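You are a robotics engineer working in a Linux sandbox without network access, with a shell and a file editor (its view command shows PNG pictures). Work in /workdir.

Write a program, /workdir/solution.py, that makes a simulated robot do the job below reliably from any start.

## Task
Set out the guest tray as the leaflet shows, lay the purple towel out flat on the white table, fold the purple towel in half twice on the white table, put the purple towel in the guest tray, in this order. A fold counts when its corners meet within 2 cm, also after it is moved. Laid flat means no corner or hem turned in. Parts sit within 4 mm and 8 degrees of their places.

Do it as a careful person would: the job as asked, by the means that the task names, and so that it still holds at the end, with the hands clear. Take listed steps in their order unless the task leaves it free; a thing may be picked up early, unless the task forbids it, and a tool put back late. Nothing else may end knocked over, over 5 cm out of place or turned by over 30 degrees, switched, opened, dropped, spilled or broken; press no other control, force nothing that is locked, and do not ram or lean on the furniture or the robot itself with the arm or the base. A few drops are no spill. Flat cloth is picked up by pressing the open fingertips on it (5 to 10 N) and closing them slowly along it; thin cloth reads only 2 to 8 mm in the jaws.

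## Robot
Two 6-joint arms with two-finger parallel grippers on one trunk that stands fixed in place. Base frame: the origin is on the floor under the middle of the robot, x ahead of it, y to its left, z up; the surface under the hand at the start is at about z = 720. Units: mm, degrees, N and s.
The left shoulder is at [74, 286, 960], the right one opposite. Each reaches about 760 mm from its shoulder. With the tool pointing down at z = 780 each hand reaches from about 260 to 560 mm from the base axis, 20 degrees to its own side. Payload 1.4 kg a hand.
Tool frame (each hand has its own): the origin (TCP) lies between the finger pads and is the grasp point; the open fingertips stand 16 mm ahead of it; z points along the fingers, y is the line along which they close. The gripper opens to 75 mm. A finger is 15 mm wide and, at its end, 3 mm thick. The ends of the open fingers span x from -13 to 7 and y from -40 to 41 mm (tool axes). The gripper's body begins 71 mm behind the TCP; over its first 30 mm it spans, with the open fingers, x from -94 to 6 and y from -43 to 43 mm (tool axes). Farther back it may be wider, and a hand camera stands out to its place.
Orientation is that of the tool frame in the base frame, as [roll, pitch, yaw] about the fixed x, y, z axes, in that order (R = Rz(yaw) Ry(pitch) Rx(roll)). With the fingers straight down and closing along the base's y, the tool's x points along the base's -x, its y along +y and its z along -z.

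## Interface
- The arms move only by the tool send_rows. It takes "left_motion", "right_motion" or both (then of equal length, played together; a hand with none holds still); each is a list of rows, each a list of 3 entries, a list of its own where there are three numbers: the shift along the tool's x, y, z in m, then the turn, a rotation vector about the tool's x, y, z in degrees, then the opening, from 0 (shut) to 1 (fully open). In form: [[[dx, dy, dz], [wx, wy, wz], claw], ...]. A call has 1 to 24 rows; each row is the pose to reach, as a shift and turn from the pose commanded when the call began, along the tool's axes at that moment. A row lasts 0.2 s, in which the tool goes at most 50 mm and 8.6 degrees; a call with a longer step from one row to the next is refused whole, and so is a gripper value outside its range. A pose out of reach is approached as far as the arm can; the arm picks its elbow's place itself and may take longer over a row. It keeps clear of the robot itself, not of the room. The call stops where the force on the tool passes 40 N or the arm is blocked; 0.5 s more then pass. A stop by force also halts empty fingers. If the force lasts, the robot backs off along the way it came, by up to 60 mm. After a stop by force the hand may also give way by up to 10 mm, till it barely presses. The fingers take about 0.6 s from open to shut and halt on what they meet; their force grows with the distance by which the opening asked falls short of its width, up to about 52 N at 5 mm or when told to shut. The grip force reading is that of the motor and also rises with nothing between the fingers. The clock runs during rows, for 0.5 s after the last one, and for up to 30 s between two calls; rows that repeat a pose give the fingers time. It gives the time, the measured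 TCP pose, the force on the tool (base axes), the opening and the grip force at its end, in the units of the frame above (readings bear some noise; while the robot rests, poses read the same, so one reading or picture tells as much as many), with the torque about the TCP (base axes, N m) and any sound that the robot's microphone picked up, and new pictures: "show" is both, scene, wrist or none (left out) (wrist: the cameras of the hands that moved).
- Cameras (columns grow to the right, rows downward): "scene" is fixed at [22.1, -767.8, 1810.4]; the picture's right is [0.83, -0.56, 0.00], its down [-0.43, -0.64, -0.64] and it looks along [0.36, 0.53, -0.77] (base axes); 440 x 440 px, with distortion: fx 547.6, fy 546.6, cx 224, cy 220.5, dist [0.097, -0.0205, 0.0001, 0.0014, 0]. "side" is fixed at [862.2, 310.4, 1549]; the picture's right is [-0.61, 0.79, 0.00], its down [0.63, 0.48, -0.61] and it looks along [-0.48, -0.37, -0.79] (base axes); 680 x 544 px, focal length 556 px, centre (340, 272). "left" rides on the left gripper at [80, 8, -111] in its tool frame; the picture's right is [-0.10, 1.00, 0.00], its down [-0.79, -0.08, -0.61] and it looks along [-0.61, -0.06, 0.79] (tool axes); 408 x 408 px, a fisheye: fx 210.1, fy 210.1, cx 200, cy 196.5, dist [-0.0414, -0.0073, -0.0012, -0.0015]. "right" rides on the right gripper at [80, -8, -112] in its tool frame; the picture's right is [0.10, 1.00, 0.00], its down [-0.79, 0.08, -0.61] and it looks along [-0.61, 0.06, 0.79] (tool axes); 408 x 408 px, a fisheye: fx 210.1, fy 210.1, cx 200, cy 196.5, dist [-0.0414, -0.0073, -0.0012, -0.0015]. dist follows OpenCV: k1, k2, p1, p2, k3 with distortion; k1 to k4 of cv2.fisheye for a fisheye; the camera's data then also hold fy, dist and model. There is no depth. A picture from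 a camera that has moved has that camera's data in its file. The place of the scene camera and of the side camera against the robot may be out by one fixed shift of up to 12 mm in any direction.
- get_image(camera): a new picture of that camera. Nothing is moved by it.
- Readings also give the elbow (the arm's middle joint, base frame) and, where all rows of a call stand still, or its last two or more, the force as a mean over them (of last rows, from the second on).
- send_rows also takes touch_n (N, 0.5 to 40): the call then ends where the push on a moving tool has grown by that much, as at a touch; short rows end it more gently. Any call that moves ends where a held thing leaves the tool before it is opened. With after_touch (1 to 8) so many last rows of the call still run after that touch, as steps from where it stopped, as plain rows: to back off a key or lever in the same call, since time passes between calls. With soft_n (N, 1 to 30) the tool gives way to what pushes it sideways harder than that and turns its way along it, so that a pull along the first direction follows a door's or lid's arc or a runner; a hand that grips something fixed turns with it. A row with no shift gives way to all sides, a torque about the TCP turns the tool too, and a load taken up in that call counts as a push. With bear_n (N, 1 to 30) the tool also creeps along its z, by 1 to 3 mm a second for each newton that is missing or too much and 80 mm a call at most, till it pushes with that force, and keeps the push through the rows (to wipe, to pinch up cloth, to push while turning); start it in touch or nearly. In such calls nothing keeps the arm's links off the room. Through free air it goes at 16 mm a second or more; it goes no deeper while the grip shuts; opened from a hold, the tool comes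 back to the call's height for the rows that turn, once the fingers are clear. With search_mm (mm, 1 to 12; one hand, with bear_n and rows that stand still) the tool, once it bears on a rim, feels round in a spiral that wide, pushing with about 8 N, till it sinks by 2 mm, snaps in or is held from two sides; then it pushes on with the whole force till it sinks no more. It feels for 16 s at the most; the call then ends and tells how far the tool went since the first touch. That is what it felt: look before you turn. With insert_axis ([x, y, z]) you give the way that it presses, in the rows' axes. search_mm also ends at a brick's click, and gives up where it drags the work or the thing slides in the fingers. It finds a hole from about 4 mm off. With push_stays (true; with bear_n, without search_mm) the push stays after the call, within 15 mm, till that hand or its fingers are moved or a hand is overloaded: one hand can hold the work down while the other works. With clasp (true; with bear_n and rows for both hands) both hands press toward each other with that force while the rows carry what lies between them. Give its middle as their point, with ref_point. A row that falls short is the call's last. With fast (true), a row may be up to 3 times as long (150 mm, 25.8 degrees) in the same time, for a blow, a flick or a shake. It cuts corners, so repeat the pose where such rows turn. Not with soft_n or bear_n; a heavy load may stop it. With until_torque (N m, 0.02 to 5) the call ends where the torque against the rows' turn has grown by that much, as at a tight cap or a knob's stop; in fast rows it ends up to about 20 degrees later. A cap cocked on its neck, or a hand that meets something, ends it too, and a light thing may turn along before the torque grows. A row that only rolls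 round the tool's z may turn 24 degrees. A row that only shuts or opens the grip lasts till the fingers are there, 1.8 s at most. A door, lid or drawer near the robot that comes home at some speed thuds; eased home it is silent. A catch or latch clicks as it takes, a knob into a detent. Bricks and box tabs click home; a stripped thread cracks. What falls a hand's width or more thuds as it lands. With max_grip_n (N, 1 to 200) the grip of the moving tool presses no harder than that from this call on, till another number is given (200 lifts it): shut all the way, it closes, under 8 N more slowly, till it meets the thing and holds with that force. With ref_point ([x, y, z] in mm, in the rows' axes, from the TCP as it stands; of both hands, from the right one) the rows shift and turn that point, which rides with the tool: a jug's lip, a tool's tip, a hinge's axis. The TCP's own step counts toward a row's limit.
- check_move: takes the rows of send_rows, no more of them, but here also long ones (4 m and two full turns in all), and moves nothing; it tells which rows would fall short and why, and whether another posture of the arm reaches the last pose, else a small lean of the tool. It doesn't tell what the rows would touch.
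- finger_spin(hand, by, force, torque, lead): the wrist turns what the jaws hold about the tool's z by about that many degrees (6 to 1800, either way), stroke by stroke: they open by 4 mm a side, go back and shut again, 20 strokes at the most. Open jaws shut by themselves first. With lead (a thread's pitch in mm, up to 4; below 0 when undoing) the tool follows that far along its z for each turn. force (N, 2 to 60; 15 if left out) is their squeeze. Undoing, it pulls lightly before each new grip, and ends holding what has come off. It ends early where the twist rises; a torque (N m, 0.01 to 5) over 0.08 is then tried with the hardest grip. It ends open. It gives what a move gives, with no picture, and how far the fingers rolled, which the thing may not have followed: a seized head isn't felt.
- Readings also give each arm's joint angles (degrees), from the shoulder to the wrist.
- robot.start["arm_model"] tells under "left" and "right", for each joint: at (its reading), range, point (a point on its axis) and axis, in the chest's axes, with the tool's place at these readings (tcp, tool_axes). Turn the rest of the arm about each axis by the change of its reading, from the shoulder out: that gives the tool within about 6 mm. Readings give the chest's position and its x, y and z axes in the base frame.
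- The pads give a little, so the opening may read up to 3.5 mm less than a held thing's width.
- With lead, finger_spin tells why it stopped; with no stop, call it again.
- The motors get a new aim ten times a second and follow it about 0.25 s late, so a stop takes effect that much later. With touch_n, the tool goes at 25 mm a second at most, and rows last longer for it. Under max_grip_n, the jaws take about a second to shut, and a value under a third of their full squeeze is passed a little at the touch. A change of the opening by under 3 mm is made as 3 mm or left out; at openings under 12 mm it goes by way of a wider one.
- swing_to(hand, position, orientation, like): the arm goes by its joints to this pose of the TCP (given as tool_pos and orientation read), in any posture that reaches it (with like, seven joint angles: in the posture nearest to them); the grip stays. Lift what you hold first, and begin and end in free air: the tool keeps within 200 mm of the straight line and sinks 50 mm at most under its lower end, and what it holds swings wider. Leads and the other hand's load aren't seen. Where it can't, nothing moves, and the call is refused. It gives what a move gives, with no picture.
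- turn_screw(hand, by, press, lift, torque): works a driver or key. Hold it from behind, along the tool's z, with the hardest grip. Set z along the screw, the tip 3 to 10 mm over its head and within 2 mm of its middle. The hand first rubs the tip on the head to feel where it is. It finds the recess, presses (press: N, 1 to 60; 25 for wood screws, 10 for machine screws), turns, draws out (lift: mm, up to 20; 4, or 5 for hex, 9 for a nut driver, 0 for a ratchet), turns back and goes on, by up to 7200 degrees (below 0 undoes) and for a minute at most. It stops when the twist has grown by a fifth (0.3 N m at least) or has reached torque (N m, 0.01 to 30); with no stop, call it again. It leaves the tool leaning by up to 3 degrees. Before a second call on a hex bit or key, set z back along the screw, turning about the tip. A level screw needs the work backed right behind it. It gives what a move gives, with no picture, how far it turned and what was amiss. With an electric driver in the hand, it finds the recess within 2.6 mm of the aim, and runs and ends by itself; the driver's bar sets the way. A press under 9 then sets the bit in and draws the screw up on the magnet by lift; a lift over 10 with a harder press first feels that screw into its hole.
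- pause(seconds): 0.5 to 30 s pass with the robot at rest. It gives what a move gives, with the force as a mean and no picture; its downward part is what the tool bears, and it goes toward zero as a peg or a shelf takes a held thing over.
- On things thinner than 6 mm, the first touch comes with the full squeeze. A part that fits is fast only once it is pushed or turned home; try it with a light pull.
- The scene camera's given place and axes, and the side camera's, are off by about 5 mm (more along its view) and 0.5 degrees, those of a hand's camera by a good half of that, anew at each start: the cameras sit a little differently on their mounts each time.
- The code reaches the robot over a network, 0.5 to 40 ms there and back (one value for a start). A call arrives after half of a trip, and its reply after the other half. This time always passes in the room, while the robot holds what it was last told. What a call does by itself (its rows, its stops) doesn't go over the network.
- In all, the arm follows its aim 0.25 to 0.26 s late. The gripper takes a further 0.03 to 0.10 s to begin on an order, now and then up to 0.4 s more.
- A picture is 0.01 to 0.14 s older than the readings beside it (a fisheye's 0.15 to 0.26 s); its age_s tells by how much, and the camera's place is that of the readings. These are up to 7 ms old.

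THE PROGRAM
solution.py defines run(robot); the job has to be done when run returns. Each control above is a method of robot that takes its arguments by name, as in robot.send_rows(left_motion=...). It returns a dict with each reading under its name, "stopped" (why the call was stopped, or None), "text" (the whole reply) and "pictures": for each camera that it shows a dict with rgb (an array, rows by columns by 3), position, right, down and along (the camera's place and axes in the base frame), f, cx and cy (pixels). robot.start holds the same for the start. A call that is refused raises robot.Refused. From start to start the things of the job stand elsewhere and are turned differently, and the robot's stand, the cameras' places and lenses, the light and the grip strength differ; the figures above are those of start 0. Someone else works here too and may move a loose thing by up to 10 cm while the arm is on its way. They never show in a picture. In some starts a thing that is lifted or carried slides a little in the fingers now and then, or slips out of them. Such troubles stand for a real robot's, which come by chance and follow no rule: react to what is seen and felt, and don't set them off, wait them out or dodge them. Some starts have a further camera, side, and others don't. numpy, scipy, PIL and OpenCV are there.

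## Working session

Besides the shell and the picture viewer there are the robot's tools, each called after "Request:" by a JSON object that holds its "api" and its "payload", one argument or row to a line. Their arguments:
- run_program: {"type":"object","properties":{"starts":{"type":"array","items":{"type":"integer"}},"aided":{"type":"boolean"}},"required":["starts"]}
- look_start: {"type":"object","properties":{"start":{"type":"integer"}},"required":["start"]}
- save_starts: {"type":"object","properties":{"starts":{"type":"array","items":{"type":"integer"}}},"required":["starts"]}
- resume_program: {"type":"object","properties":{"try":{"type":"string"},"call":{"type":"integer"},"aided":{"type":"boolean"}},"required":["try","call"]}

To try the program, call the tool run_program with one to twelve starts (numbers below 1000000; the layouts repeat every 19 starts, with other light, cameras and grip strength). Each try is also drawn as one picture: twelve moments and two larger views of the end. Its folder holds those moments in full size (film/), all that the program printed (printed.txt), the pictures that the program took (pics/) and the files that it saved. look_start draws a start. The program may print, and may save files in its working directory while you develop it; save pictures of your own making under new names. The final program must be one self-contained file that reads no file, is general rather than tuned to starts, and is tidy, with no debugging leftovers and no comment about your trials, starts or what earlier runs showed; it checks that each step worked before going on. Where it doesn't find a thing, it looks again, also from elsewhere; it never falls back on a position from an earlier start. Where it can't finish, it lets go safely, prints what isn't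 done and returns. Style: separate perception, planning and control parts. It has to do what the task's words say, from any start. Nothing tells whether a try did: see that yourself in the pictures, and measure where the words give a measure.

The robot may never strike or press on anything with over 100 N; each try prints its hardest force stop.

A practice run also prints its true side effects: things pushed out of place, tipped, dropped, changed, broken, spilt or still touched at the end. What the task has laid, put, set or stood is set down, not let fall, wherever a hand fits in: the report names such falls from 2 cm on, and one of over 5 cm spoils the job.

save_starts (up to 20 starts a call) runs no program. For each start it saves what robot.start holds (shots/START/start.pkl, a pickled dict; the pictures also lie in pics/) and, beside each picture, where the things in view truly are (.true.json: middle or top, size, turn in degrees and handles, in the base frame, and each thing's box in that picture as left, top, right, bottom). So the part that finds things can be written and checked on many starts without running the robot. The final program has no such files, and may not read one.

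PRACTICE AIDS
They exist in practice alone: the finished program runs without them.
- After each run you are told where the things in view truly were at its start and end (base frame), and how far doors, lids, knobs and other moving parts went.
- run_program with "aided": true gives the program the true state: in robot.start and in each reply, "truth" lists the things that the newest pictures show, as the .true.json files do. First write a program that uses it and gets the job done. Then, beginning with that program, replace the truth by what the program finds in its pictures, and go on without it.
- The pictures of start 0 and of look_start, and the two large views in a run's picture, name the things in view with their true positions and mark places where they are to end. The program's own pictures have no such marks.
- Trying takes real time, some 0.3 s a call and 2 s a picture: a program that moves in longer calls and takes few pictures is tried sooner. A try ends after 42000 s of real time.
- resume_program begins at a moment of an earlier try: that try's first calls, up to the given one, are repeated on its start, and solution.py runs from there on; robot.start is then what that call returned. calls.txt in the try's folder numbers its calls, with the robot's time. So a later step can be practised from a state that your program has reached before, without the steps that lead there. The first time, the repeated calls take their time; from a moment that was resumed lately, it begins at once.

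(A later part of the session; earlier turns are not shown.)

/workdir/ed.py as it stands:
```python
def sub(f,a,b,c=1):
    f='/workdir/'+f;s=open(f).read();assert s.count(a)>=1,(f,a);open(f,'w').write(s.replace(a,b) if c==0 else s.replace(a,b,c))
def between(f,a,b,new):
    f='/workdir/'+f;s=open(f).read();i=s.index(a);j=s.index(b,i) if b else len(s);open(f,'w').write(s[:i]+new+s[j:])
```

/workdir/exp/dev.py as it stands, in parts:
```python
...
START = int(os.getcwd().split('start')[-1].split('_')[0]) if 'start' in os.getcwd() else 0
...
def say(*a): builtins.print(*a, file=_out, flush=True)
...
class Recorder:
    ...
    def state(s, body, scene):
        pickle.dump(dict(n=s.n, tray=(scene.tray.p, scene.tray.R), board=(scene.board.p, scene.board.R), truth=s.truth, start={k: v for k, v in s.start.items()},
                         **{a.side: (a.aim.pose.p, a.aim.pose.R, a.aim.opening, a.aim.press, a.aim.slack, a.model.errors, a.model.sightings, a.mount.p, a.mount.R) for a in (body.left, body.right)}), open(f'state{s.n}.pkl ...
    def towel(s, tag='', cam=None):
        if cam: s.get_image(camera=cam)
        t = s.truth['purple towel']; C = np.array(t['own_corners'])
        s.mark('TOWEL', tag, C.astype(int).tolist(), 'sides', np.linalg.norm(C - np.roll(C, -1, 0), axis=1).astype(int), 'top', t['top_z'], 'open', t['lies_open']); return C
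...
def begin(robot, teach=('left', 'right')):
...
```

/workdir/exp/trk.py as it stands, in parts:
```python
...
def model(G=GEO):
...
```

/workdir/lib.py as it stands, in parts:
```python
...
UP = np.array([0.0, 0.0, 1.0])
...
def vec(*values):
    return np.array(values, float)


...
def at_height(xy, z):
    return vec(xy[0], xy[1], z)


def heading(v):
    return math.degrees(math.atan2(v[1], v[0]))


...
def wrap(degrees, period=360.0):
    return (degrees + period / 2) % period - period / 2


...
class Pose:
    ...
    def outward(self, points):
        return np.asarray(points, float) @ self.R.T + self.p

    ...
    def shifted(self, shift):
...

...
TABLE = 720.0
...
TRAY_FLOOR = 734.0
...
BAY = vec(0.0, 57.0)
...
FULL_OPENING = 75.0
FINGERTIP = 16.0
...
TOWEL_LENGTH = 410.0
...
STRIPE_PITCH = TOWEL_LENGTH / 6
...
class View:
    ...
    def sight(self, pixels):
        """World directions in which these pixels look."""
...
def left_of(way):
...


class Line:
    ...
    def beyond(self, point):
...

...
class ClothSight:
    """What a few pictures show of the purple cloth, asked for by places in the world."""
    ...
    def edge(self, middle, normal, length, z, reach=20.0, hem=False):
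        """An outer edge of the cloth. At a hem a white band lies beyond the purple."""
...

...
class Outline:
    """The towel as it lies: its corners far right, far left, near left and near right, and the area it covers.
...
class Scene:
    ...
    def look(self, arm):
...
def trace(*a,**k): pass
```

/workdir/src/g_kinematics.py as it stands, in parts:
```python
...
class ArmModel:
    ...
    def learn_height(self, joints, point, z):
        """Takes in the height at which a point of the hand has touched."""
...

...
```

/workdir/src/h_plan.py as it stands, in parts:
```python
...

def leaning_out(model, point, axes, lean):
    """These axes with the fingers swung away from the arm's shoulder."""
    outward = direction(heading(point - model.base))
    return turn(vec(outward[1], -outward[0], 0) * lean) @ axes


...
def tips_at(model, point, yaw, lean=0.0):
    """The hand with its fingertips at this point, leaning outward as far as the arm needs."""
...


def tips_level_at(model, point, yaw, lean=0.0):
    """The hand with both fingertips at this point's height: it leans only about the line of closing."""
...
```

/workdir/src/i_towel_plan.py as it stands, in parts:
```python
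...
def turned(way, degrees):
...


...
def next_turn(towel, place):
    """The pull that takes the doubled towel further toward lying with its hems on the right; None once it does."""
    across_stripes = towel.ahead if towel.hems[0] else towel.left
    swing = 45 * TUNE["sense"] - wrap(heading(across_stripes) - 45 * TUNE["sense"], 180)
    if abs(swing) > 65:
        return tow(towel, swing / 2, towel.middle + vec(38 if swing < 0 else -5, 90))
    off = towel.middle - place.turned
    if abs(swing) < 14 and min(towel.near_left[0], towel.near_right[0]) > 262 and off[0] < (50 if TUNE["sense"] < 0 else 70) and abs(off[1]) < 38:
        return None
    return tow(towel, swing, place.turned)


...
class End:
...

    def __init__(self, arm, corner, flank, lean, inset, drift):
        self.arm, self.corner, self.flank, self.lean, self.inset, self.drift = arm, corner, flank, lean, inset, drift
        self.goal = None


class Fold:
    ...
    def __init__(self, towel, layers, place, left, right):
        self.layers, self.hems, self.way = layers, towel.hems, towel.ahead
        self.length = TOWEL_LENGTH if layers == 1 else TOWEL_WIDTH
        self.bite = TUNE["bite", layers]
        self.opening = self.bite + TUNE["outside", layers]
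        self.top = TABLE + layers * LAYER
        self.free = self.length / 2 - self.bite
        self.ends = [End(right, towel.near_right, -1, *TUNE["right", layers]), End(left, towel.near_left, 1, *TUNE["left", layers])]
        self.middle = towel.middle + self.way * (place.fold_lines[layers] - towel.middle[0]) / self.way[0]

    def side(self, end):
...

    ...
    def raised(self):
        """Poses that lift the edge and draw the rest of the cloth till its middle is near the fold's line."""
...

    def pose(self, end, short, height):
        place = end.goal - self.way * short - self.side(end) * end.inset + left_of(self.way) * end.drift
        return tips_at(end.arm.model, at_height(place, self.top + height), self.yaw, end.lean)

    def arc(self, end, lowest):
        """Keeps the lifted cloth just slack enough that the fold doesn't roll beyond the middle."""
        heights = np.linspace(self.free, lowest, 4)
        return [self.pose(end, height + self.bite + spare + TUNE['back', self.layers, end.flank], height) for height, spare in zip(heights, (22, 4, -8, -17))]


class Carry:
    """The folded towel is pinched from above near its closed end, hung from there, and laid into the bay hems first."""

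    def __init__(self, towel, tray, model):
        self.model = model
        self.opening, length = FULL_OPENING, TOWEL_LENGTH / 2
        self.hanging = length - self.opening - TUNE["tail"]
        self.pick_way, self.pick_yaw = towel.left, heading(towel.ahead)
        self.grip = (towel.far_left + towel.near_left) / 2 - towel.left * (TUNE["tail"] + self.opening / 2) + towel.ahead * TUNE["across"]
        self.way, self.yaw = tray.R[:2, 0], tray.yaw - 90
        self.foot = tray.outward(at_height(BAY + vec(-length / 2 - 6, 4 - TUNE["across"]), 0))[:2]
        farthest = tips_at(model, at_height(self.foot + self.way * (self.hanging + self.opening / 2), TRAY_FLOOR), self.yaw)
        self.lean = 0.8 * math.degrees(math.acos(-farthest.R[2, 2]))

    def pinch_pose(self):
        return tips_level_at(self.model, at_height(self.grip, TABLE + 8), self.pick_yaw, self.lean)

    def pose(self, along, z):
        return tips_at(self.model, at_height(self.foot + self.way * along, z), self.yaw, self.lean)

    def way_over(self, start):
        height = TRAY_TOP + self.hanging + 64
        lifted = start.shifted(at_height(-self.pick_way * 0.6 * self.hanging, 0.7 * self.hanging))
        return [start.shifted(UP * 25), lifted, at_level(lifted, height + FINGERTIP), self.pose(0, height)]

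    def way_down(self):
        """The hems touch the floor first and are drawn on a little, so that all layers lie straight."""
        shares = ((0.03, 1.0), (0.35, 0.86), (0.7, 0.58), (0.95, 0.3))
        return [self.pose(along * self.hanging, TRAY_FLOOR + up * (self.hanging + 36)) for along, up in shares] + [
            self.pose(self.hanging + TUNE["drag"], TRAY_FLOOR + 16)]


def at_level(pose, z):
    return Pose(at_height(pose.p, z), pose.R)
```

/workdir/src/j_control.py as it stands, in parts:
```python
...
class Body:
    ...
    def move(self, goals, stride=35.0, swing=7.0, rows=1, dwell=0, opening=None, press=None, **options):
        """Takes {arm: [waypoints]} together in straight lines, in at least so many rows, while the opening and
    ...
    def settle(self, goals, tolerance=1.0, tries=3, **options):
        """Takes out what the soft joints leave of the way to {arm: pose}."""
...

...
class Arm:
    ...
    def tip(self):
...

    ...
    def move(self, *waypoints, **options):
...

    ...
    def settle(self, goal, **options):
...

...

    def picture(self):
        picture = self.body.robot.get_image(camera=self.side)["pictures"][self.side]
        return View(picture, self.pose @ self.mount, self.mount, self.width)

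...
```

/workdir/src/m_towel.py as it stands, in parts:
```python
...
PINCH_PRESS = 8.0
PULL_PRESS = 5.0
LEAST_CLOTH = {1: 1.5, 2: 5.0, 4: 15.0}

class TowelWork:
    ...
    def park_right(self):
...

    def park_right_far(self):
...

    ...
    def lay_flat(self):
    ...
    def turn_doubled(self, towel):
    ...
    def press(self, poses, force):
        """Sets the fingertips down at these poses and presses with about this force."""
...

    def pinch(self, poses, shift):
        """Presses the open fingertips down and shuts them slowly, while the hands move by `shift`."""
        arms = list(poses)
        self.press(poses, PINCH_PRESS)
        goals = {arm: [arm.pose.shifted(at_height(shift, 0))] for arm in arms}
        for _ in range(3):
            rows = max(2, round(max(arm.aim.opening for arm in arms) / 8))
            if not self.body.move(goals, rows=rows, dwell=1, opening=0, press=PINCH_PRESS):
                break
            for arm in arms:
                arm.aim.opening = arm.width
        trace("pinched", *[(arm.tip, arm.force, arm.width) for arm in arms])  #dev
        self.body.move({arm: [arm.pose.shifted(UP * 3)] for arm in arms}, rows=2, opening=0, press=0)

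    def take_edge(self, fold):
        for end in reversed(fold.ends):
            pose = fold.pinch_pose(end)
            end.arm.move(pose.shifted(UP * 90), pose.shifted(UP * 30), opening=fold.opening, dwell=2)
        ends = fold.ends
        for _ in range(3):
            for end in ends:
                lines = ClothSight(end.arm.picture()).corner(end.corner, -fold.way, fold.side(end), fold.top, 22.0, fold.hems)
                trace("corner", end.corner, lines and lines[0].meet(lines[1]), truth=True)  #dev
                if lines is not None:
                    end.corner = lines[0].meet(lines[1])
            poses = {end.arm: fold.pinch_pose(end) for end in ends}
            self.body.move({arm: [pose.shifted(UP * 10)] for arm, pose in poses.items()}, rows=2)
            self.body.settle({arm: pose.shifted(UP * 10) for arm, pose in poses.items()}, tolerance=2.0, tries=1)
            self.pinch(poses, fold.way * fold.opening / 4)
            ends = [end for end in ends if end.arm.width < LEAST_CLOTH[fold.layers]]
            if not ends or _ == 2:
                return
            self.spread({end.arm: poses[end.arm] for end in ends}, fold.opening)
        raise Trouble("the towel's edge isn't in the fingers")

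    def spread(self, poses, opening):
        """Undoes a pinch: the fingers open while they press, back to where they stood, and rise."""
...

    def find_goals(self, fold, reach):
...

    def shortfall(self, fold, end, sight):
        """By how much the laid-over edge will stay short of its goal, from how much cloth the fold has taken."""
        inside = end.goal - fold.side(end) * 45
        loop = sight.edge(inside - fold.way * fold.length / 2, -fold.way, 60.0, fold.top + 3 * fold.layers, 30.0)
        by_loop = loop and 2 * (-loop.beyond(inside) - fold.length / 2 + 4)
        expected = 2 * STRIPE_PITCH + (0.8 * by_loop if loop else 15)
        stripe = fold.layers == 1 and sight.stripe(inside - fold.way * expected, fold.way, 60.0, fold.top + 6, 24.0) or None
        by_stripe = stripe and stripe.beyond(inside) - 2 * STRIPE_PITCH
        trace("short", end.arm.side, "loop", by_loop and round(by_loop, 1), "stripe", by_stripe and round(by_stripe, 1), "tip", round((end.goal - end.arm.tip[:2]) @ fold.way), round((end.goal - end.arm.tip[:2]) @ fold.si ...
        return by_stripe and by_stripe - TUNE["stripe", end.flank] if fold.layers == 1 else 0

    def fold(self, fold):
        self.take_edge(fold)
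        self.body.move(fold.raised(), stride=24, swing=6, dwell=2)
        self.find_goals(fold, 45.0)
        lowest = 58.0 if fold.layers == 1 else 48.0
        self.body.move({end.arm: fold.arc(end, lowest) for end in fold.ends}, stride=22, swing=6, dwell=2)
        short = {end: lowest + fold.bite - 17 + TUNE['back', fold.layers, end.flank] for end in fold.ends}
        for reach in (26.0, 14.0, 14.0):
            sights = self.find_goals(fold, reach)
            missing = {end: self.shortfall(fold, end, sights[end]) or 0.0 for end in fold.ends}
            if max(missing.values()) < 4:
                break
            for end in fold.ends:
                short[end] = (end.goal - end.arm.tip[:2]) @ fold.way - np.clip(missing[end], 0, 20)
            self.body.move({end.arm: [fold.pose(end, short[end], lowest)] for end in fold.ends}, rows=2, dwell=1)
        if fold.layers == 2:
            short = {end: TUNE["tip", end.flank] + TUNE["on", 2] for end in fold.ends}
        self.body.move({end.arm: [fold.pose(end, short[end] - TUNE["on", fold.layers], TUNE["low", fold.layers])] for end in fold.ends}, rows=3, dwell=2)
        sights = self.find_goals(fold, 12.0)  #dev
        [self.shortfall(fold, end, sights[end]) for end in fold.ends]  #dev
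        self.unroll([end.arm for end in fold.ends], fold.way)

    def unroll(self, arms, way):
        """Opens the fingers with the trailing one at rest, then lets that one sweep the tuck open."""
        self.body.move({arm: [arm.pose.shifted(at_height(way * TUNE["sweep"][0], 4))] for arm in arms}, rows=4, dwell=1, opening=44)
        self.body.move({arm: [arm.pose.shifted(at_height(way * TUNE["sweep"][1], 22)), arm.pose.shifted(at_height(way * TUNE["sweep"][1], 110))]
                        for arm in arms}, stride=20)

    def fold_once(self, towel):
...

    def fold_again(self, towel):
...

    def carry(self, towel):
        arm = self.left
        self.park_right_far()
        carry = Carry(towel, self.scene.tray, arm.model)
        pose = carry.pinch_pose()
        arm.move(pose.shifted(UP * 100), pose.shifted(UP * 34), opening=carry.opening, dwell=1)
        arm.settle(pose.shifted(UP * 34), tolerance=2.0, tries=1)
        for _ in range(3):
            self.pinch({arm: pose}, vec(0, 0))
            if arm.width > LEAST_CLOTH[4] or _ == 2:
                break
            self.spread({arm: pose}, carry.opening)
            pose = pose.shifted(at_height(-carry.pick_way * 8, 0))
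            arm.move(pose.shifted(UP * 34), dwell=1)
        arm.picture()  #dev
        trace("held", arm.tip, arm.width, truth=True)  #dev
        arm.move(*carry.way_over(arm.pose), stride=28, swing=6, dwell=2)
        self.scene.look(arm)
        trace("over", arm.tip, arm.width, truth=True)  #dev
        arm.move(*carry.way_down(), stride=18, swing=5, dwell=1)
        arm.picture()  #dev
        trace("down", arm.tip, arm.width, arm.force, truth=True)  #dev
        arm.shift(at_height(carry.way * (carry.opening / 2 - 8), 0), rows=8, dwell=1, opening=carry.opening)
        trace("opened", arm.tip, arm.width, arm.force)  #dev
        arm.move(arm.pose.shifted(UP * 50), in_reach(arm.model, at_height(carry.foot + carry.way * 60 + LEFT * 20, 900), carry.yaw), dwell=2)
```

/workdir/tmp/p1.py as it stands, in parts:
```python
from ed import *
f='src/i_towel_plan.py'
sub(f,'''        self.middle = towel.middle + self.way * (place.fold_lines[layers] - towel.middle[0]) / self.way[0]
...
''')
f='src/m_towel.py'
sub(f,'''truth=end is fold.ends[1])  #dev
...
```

```bash
cd /workdir; cat > tmp/e.py <<'E'
from ed import *
sub('src/j_control.py','''    def picture(self):''','''    def learn_touch(self, z):
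        """The fingertips stand on something of this height."""
        self.model.learn_height(self.joints, vec(-6 * np.sign(self.pose.R[2, 0]), 0, FINGERTIP), z)

    def picture(self):''')
f='src/m_towel.py'
sub(f,'''    def pinch(self, poses, shift):
        """Presses the open fingertips down and shuts them slowly, while the hands move by `shift`."""
        arms = list(poses)
        self.press(poses, PINCH_PRESS)
''','''    def pinch(self, arms, shift):
        """Shuts the pressed fingertips slowly, while the hands move by `shift`."""
''')
sub(f,'''            self.pinch(poses, fold.way * fold.opening / 4)
''','''            self.press(poses, PINCH_PRESS)
            for arm in poses:
                if fold.layers == 1 and arm.force[2] > 4:
                    trace("touch", arm.side, round(arm.tip[2], 1), arm.force)  #dev
                    arm.learn_touch(TABLE + 1)
            self.pinch(list(poses), fold.way * fold.opening / 4)
''')
between(f,'    def shortfall(self','    def unroll(','''    def shortfall(self, fold, end, sight):
        """By how much the edge would stay short of its goal if it were laid down now."""
        ahead = (end.goal - end.arm.tip[:2]) @ fold.way
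        inside = end.goal - fold.side(end) * 45
        loop = sight.edge(inside - fold.way * fold.length / 2, -fold.way, 60.0, fold.top + 3 * fold.layers, 30.0)
        by_loop = loop and 2 * (-loop.beyond(inside) - fold.length / 2 + 4)
        expected = 2 * STRIPE_PITCH + (0.8 * by_loop if loop else 15)
        stripe = fold.layers == 1 and sight.stripe(inside - fold.way * expected, fold.way, 60.0, fold.top + 6, 24.0) or None
        by_stripe = stripe and stripe.beyond(inside) - 2 * STRIPE_PITCH
        trace("short", end.arm.side, "loop", by_loop and round(by_loop, 1), "stripe", by_stripe and round(by_stripe, 1), "tip", round(ahead), round((end.goal - end.arm.tip[:2]) @ fold.side(end)), round(end.arm.tip[2]), "w", end.arm.width)  #dev
        if stripe is None:
            return ahead - end.hover
        return (1 - end.trust) * (ahead - end.hover) + end.trust * (by_stripe - TUNE["stripe", end.flank])

    def fold(self, fold):
        self.take_edge(fold)
        self.body.move(fold.raised(), stride=24, swing=6, dwell=2)
        self.find_goals(fold, 45.0)
        self.body.move({end.arm: fold.arc(end) for end in fold.ends}, stride=22, swing=6, dwell=2)
        for reach in (26.0, 14.0, 14.0):
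            sights = self.find_goals(fold, reach)
            missing = {end: self.shortfall(fold, end, sights[end]) for end in fold.ends}
            short = {end: (end.goal - end.arm.tip[:2]) @ fold.way - np.clip(missing[end], -8, 20) for end in fold.ends}
            if max(missing.values()) < 8 or fold.layers == 2:
                break
            self.body.move({end.arm: [fold.pose(end, short[end] + max(3.0, -missing[end]), fold.hover)] for end in fold.ends}, rows=2, dwell=1)
        if fold.layers == 2:
            short = {end: TUNE["tip", end.flank] + TUNE["on", 2] for end in fold.ends}
        self.body.move({end.arm: [fold.pose(end, short[end] - TUNE["on", fold.layers], TUNE["low", fold.layers])] for end in fold.ends}, rows=3, dwell=2)
        sights = self.find_goals(fold, 12.0)  #dev
        [self.shortfall(fold, end, sights[end]) for end in fold.ends]  #dev
        self.unroll([end.arm for end in fold.ends], fold.way)

''')
between(f,'    def carry(self',None,'''    def carry(self, towel):
        arm = self.left
        self.park_right_far()
        carry = Carry(towel, self.scene.tray, arm.model)
        pose = carry.pinch_pose()
        arm.move(pose.shifted(UP * 100), pose.shifted(UP * 34), opening=FULL_OPENING, dwell=1)
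        arm.settle(pose.shifted(UP * 34), tolerance=2.0, tries=1)
        for _ in range(3):
            self.press({arm: pose}, PINCH_PRESS)
            self.pinch([arm], vec(0, 0))
            if arm.width > LEAST_CLOTH[4] or _ == 2:
                break
            self.spread({arm: pose}, FULL_OPENING)
        arm.picture()  #dev
        trace("held", arm.tip, arm.width, truth=True)  #dev
        arm.move(*carry.way_over(arm.pose), stride=26, swing=6, dwell=2)
        self.scene.look(arm)
        trace("over", arm.tip, arm.width, truth=True)  #dev
        arm.move(*carry.way_down(), stride=16, swing=5, dwell=1)
        arm.picture()  #dev
        trace("down", arm.tip, arm.width, arm.force, truth=True)  #dev
        self.press({arm: carry.pose(0, 0)}, 4.0)
        self.spread({arm: carry.pose(0, 0)}, FULL_OPENING)
        arm.move(arm.pose.shifted(UP * 40), carry.pose(60, 150), dwell=2)
''')
sub(f,'LEAST_CLOTH = {1: 1.5, 2: 5.0, 4: 15.0}','LEAST_CLOTH = {1: 1.5, 2: 5.0, 4: 14.5}')
f='src/i_towel_plan.py'
sub(f,'''    def __init__(self, arm, corner, flank, lean, inset, drift):
        self.arm, self.corner, self.flank, self.lean, self.inset, self.drift = arm, corner, flank, lean, inset, drift
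''','''    def __init__(self, arm, corner, flank, lean, inset, drift, hover, trust):
        self.arm, self.corner, self.flank, self.lean, self.inset, self.drift = arm, corner, flank, lean, inset, drift
        self.hover, self.trust = hover, trust
''')
sub(f,'''        self.free = self.length / 2 - self.bite
''','''        self.free = self.length / 2 - self.bite
        self.hover = 58.0 if layers == 1 else 48.0
''')
between(f,'    def pose(self, end, short, height):','class Carry:','''    def pose(self, end, short, height):
        place = end.goal - self.way * short - self.side(end) * end.inset + left_of(self.way) * end.drift
        pose = tips_at(end.arm.model, at_height(place, self.top + height), self.yaw, end.lean)
        if self.layers == 1 and end.flank < 0:
            return pose.shifted(at_height(left_of(self.way) * TUNE["per lean"] * (lean_of(pose) - 21), 0))
        return pose

    def arc(self, end):
        """Keeps the lifted cloth just slack enough that the fold doesn't roll beyond the middle."""
        heights = np.linspace(self.free, self.hover, 4)
        return [self.pose(end, height + self.bite + spare + TUNE['back', self.layers, end.flank], height) for height, spare in zip(heights, (22, 4, -8, -17))]


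''')
between(f,'class Carry:','def at_level','''class Carry:
    """The folded towel is pinched from above near its closed end, hung from there, and laid into the bay.

    It is lifted toward its hems and set down away from them, so that the loose ends always trail.
    """

    LIFT = 190.0

    def __init__(self, towel, tray, model):
        self.model, self.towel = model, towel
        self.drag = TUNE["drag"]
        from_end = TUNE["tail"] + FULL_OPENING / 2
        self.grip = (towel.far_left + towel.near_left) / 2 - towel.left * from_end + towel.ahead * TUNE["across"]
        self.way, self.yaw = tray.R[:2, 0], tray.yaw - 90
        self.rest = tray.outward(at_height(BAY + vec(TOWEL_LENGTH / 4 - from_end + 4, 4 - TUNE["across"]), TRAY_FLOOR + 8))
        self.lean = lean_of(tips_level_at(model, self.rest, self.yaw))

    def pinch_pose(self):
        return tips_level_at(self.model, at_height(self.grip, TABLE + 8), heading(self.towel.ahead), min(self.lean, 22.0))

    def pose(self, short, height):
        return tips_at(self.model, self.rest + at_height(-self.way * short, height), self.yaw, self.lean)

    def way_over(self, start):
        lifts = [start.shifted(at_height(-self.towel.left * along * self.drag, up * self.LIFT))
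                 for along, up in ((0.0, 0.1), (0.5, 0.6), (0.8, 1.05))]
        return lifts + [self.pose(self.drag, self.LIFT)]

    def way_down(self):
        return [self.pose(along * self.drag, up * self.LIFT) for along, up in ((1.0, 0.8), (0.62, 0.55), (0.25, 0.27), (0.0, 0.05))]


''')
sub('src/h_plan.py','def leaning_out(','''def lean_of(pose):
    return math.degrees(math.acos(min(-pose.R[2, 2], 1.0)))


def leaning_out(''')
sub(f,'''45 * TUNE["sense"] - wrap(heading(across_stripes) - 45 * TUNE["sense"], 180)''','''-45 - wrap(heading(across_stripes) + 45, 180)''')
sub(f,'''off[0] < (50 if TUNE["sense"] < 0 else 70)''','off[0] < 50')
E
python tmp/e.py
cat > exp/e21.py <<'E'
v=(150,165,180)[START%3]
TUNE={("on",1):14,("on",2):12,("low",1):14,("low",2):14,"sweep":(22,15),('bite',1):30,('bite',2):44,('outside',1):18,('outside',2):18,'tail':20,'across':10,'drag':v,('stripe',1):9.5,('stripe',-1):3,'per lean':.35,
 ('right',1):(12,30,22,57,.4),('left',1):(0,20,1,45,.85),('right',2):(25,26,-4,0,0),('left',2):(-20,26,0,0,0),
 ('back',1,1):0,('back',1,-1):0,('back',2,-1):5,('back',2,1):1,('tip',-1):40,('tip',1):39,('tilt',1):0,('tilt',2):5}
def fake_towel(rec,w,scene):
        C=[np.array(rec.truth['purple towel']['own_corners'])[:,:2]];p=w.place
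        def rect(c,hx,hy,h=0,hems=(True,False)): return Outline([np.array(c)+turned(vec(a*hx,b*hy),h) for a,b in((1,-1),(1,1),(-1,1),(-1,-1))],1,hems)
        seq=[Outline(C[0],1,(True,False)),rect((p.near+205,p.middle),205,135),rect((394,p.middle),102,135),rect((432,p.middle+90),102,135,-43),rect(p.turned,135,102,4,(False,True))]+[rect((392,p.turned[1]),68,102,0,(False,True))]*5
        if C[0][:2,0].mean()<p.far-30: seq.insert(1,rect((p.far-120,p.middle),120,135))
        globals()['find_towel']=lambda *a:seq.pop(0)
        ClothSight.corner=ClothSight.edge=ClothSight.stripe=lambda *a,**k:None;scene.look=lambda a:a.picture()
def experiment(robot):
    rec,body,scene,L,R=begin(robot)
    w=TowelWork(body,scene)
    if rec.fake: fake_towel(rec,w,scene)
    say('variant',(-1,v),'yb',w.place.board_side)
    w.park_right()
    t=w.lay_flat();rec.towel('FLAT')
    t=w.fold_once(t);rec.towel('FOLD1')
    t=w.turn_doubled(t);rec.towel('TURNED')
    t=w.fold_again(t);rec.towel('FOLD2');rec.state(body,scene)
    w.carry(t);L.picture();rec.towel('END')
E
python build.py exp/e21.py; python dry.py 3 9 0 5 16 2 2>&1 | grep -E "=====|LIMIT|CRASH|END|over|down|held" | cut -c1-130
```

```text
===== 3
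   LIMIT 12 right [-53.  -2.  98.  80.  90. -53.] [ 182. -519. 1014.]
   LIMIT 73 right [ 40.  69.  42.  55.  81. -49.] [483.  45. 781.]
#112 t=162 w=3 held [399,161,700] 15.0 TRUE [[630,-70,727],[698,193,723],[467,269,725],[429,14,723]] 0.54
#115 t=169 w=3 over [254,-211,936] 15.0 TRUE [[630,-70,727],[698,193,723],[467,269,725],[429,14,723]] 0.54
#117 t=173 w=3 down [407,-209,755] 15.0 [0,1,-1] TRUE [[630,-70,727],[698,193,723],[467,269,725],[429,14,723]] 0.54
#126 t=183 w=4 TOWEL END [[630, -70, 727], [698, 193, 723], [467, 269, 725], [429, 14, 723]] sides [271 243 257 217] top 763.0 ope
===== 9
   LIMIT 6 left [26. 56. 43. 69. 93. 32.] [504.  62. 885.]
   LIMIT 70 right [ 52.  73.  43.  30.  83. -37.] [452. 192. 767.]
   LIMIT 73 right [ 49.  65.  43.  29.  81. -40.] [488. 192. 855.]
#111 t=161 w=4 held [400,306,704] 15.0 TRUE [[662,192,727],[714,458,723],[479,522,725],[456,265,723]] 0.54
#114 t=168 w=4 over [354,-11,934] 15.0 TRUE [[662,192,727],[714,458,723],[479,522,725],[456,265,723]] 0.54
#116 t=172 w=4 down [506,-9,754] 15.0 [1,1,0] TRUE [[662,192,727],[714,458,723],[479,522,725],[456,265,723]] 0.54
#125 t=182 w=4 TOWEL END [[662, 192, 727], [714, 458, 723], [479, 522, 725], [456, 265, 723]] sides [271 243 258 218] top 763.0 op
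===== 0
   LIMIT 73 right [ 46.  61.  42.  43.  81. -43.] [489. 141. 872.]
   LIMIT 139 right [ 45.  65.  42.  50.  71. -46.] [452. 123. 823.]
#111 t=161 w=4 held [400,257,704] 15.0 TRUE [[713,147,727],[669,414,723],[427,391,725],[495,143,723]] 0.53
#114 t=167 w=4 over [304,-61,934] 15.0 TRUE [[713,147,727],[669,414,723],[427,391,725],[495,143,723]] 0.53
#116 t=172 w=4 down [456,-59,753] 15.0 [0,0,0] TRUE [[713,147,727],[669,414,723],[427,391,725],[495,143,723]] 0.53
#125 t=182 w=4 TOWEL END [[713, 147, 727], [669, 414, 723], [427, 391, 725], [495, 143, 723]] sides [270 243 257 218] top 763.0 op
===== 5
   LIMIT 6 left [47. 54. 43. 76. 92. 84.] [380. -98. 901.]
   LIMIT 85 right [ 43.  70.  42.  55.  81. -47.] [464.  65. 768.]
   LIMIT 86 right [ 41.  65.  43.  53.  81. -48.] [492.  66. 818.]
#122 t=174 w=4 held [400,180,699] 15.0 TRUE [[549,-11,727],[681,226,723],[477,358,725],[376,121,723]] 0.54
#125 t=181 w=4 over [224,-161,935] 15.0 TRUE [[549,-11,727],[681,226,723],[477,358,725],[376,121,723]] 0.54
#127 t=186 w=4 down [407,-159,754] 15.0 [0,0,0] TRUE [[549,-11,727],[681,226,723],[477,358,725],[376,121,723]] 0.54
#136 t=196 w=4 TOWEL END [[549, -11, 727], [681, 226, 723], [477, 358, 725], [376, 121, 723]] sides [271 242 257 217] top 763.0 op
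===== 16
   LIMIT 153 right [ 49.  70.  42.  39.  72. -42.] [442. 170. 787.]
#122 t=175 w=3 held [401,306,705] 15.0 TRUE [[638,160,727],[647,431,723],[405,456,725],[424,199,723]] 0.55
#125 t=182 w=4 over [238,-12,932] 15.0 TRUE [[638,160,727],[647,431,723],[405,456,725],[424,199,723]] 0.55
#127 t=186 w=4 down [407,-8,752] 15.0 [-1,0,0] TRUE [[638,160,727],[647,431,723],[405,456,725],[424,199,723]] 0.55
#136 t=196 w=4 TOWEL END [[638, 160, 727], [647, 431, 723], [405, 456, 725], [424, 199, 723]] sides [271 243 257 217] top 763.0 op
===== 2
   LIMIT 73 right [ 43.  65.  42.  49.  81. -47.] [490.  91. 818.]
#111 t=160 w=3 held [401,208,701] 15.0 TRUE [[618,57,727],[711,312,723],[489,411,725],[426,160,723]] 0.54
#114 t=167 w=3 over [224,-111,934] 15.0 TRUE [[618,57,727],[711,312,723],[489,411,725],[426,160,723]] 0.54
#116 t=172 w=3 down [406,-109,753] 15.0 [1,0,0] TRUE [[618,57,727],[711,312,723],[489,411,725],[426,160,723]] 0.54
   LIMIT 178 left [ 50.  66.  43.  59.  80. -39.] [ 403. -109.  803.]
#125 t=182 w=3 TOWEL END [[618, 57, 727], [711, 312, 723], [489, 411, 725], [426, 160, 723]] sides [271 243 258 217] top 763.0 ope
```

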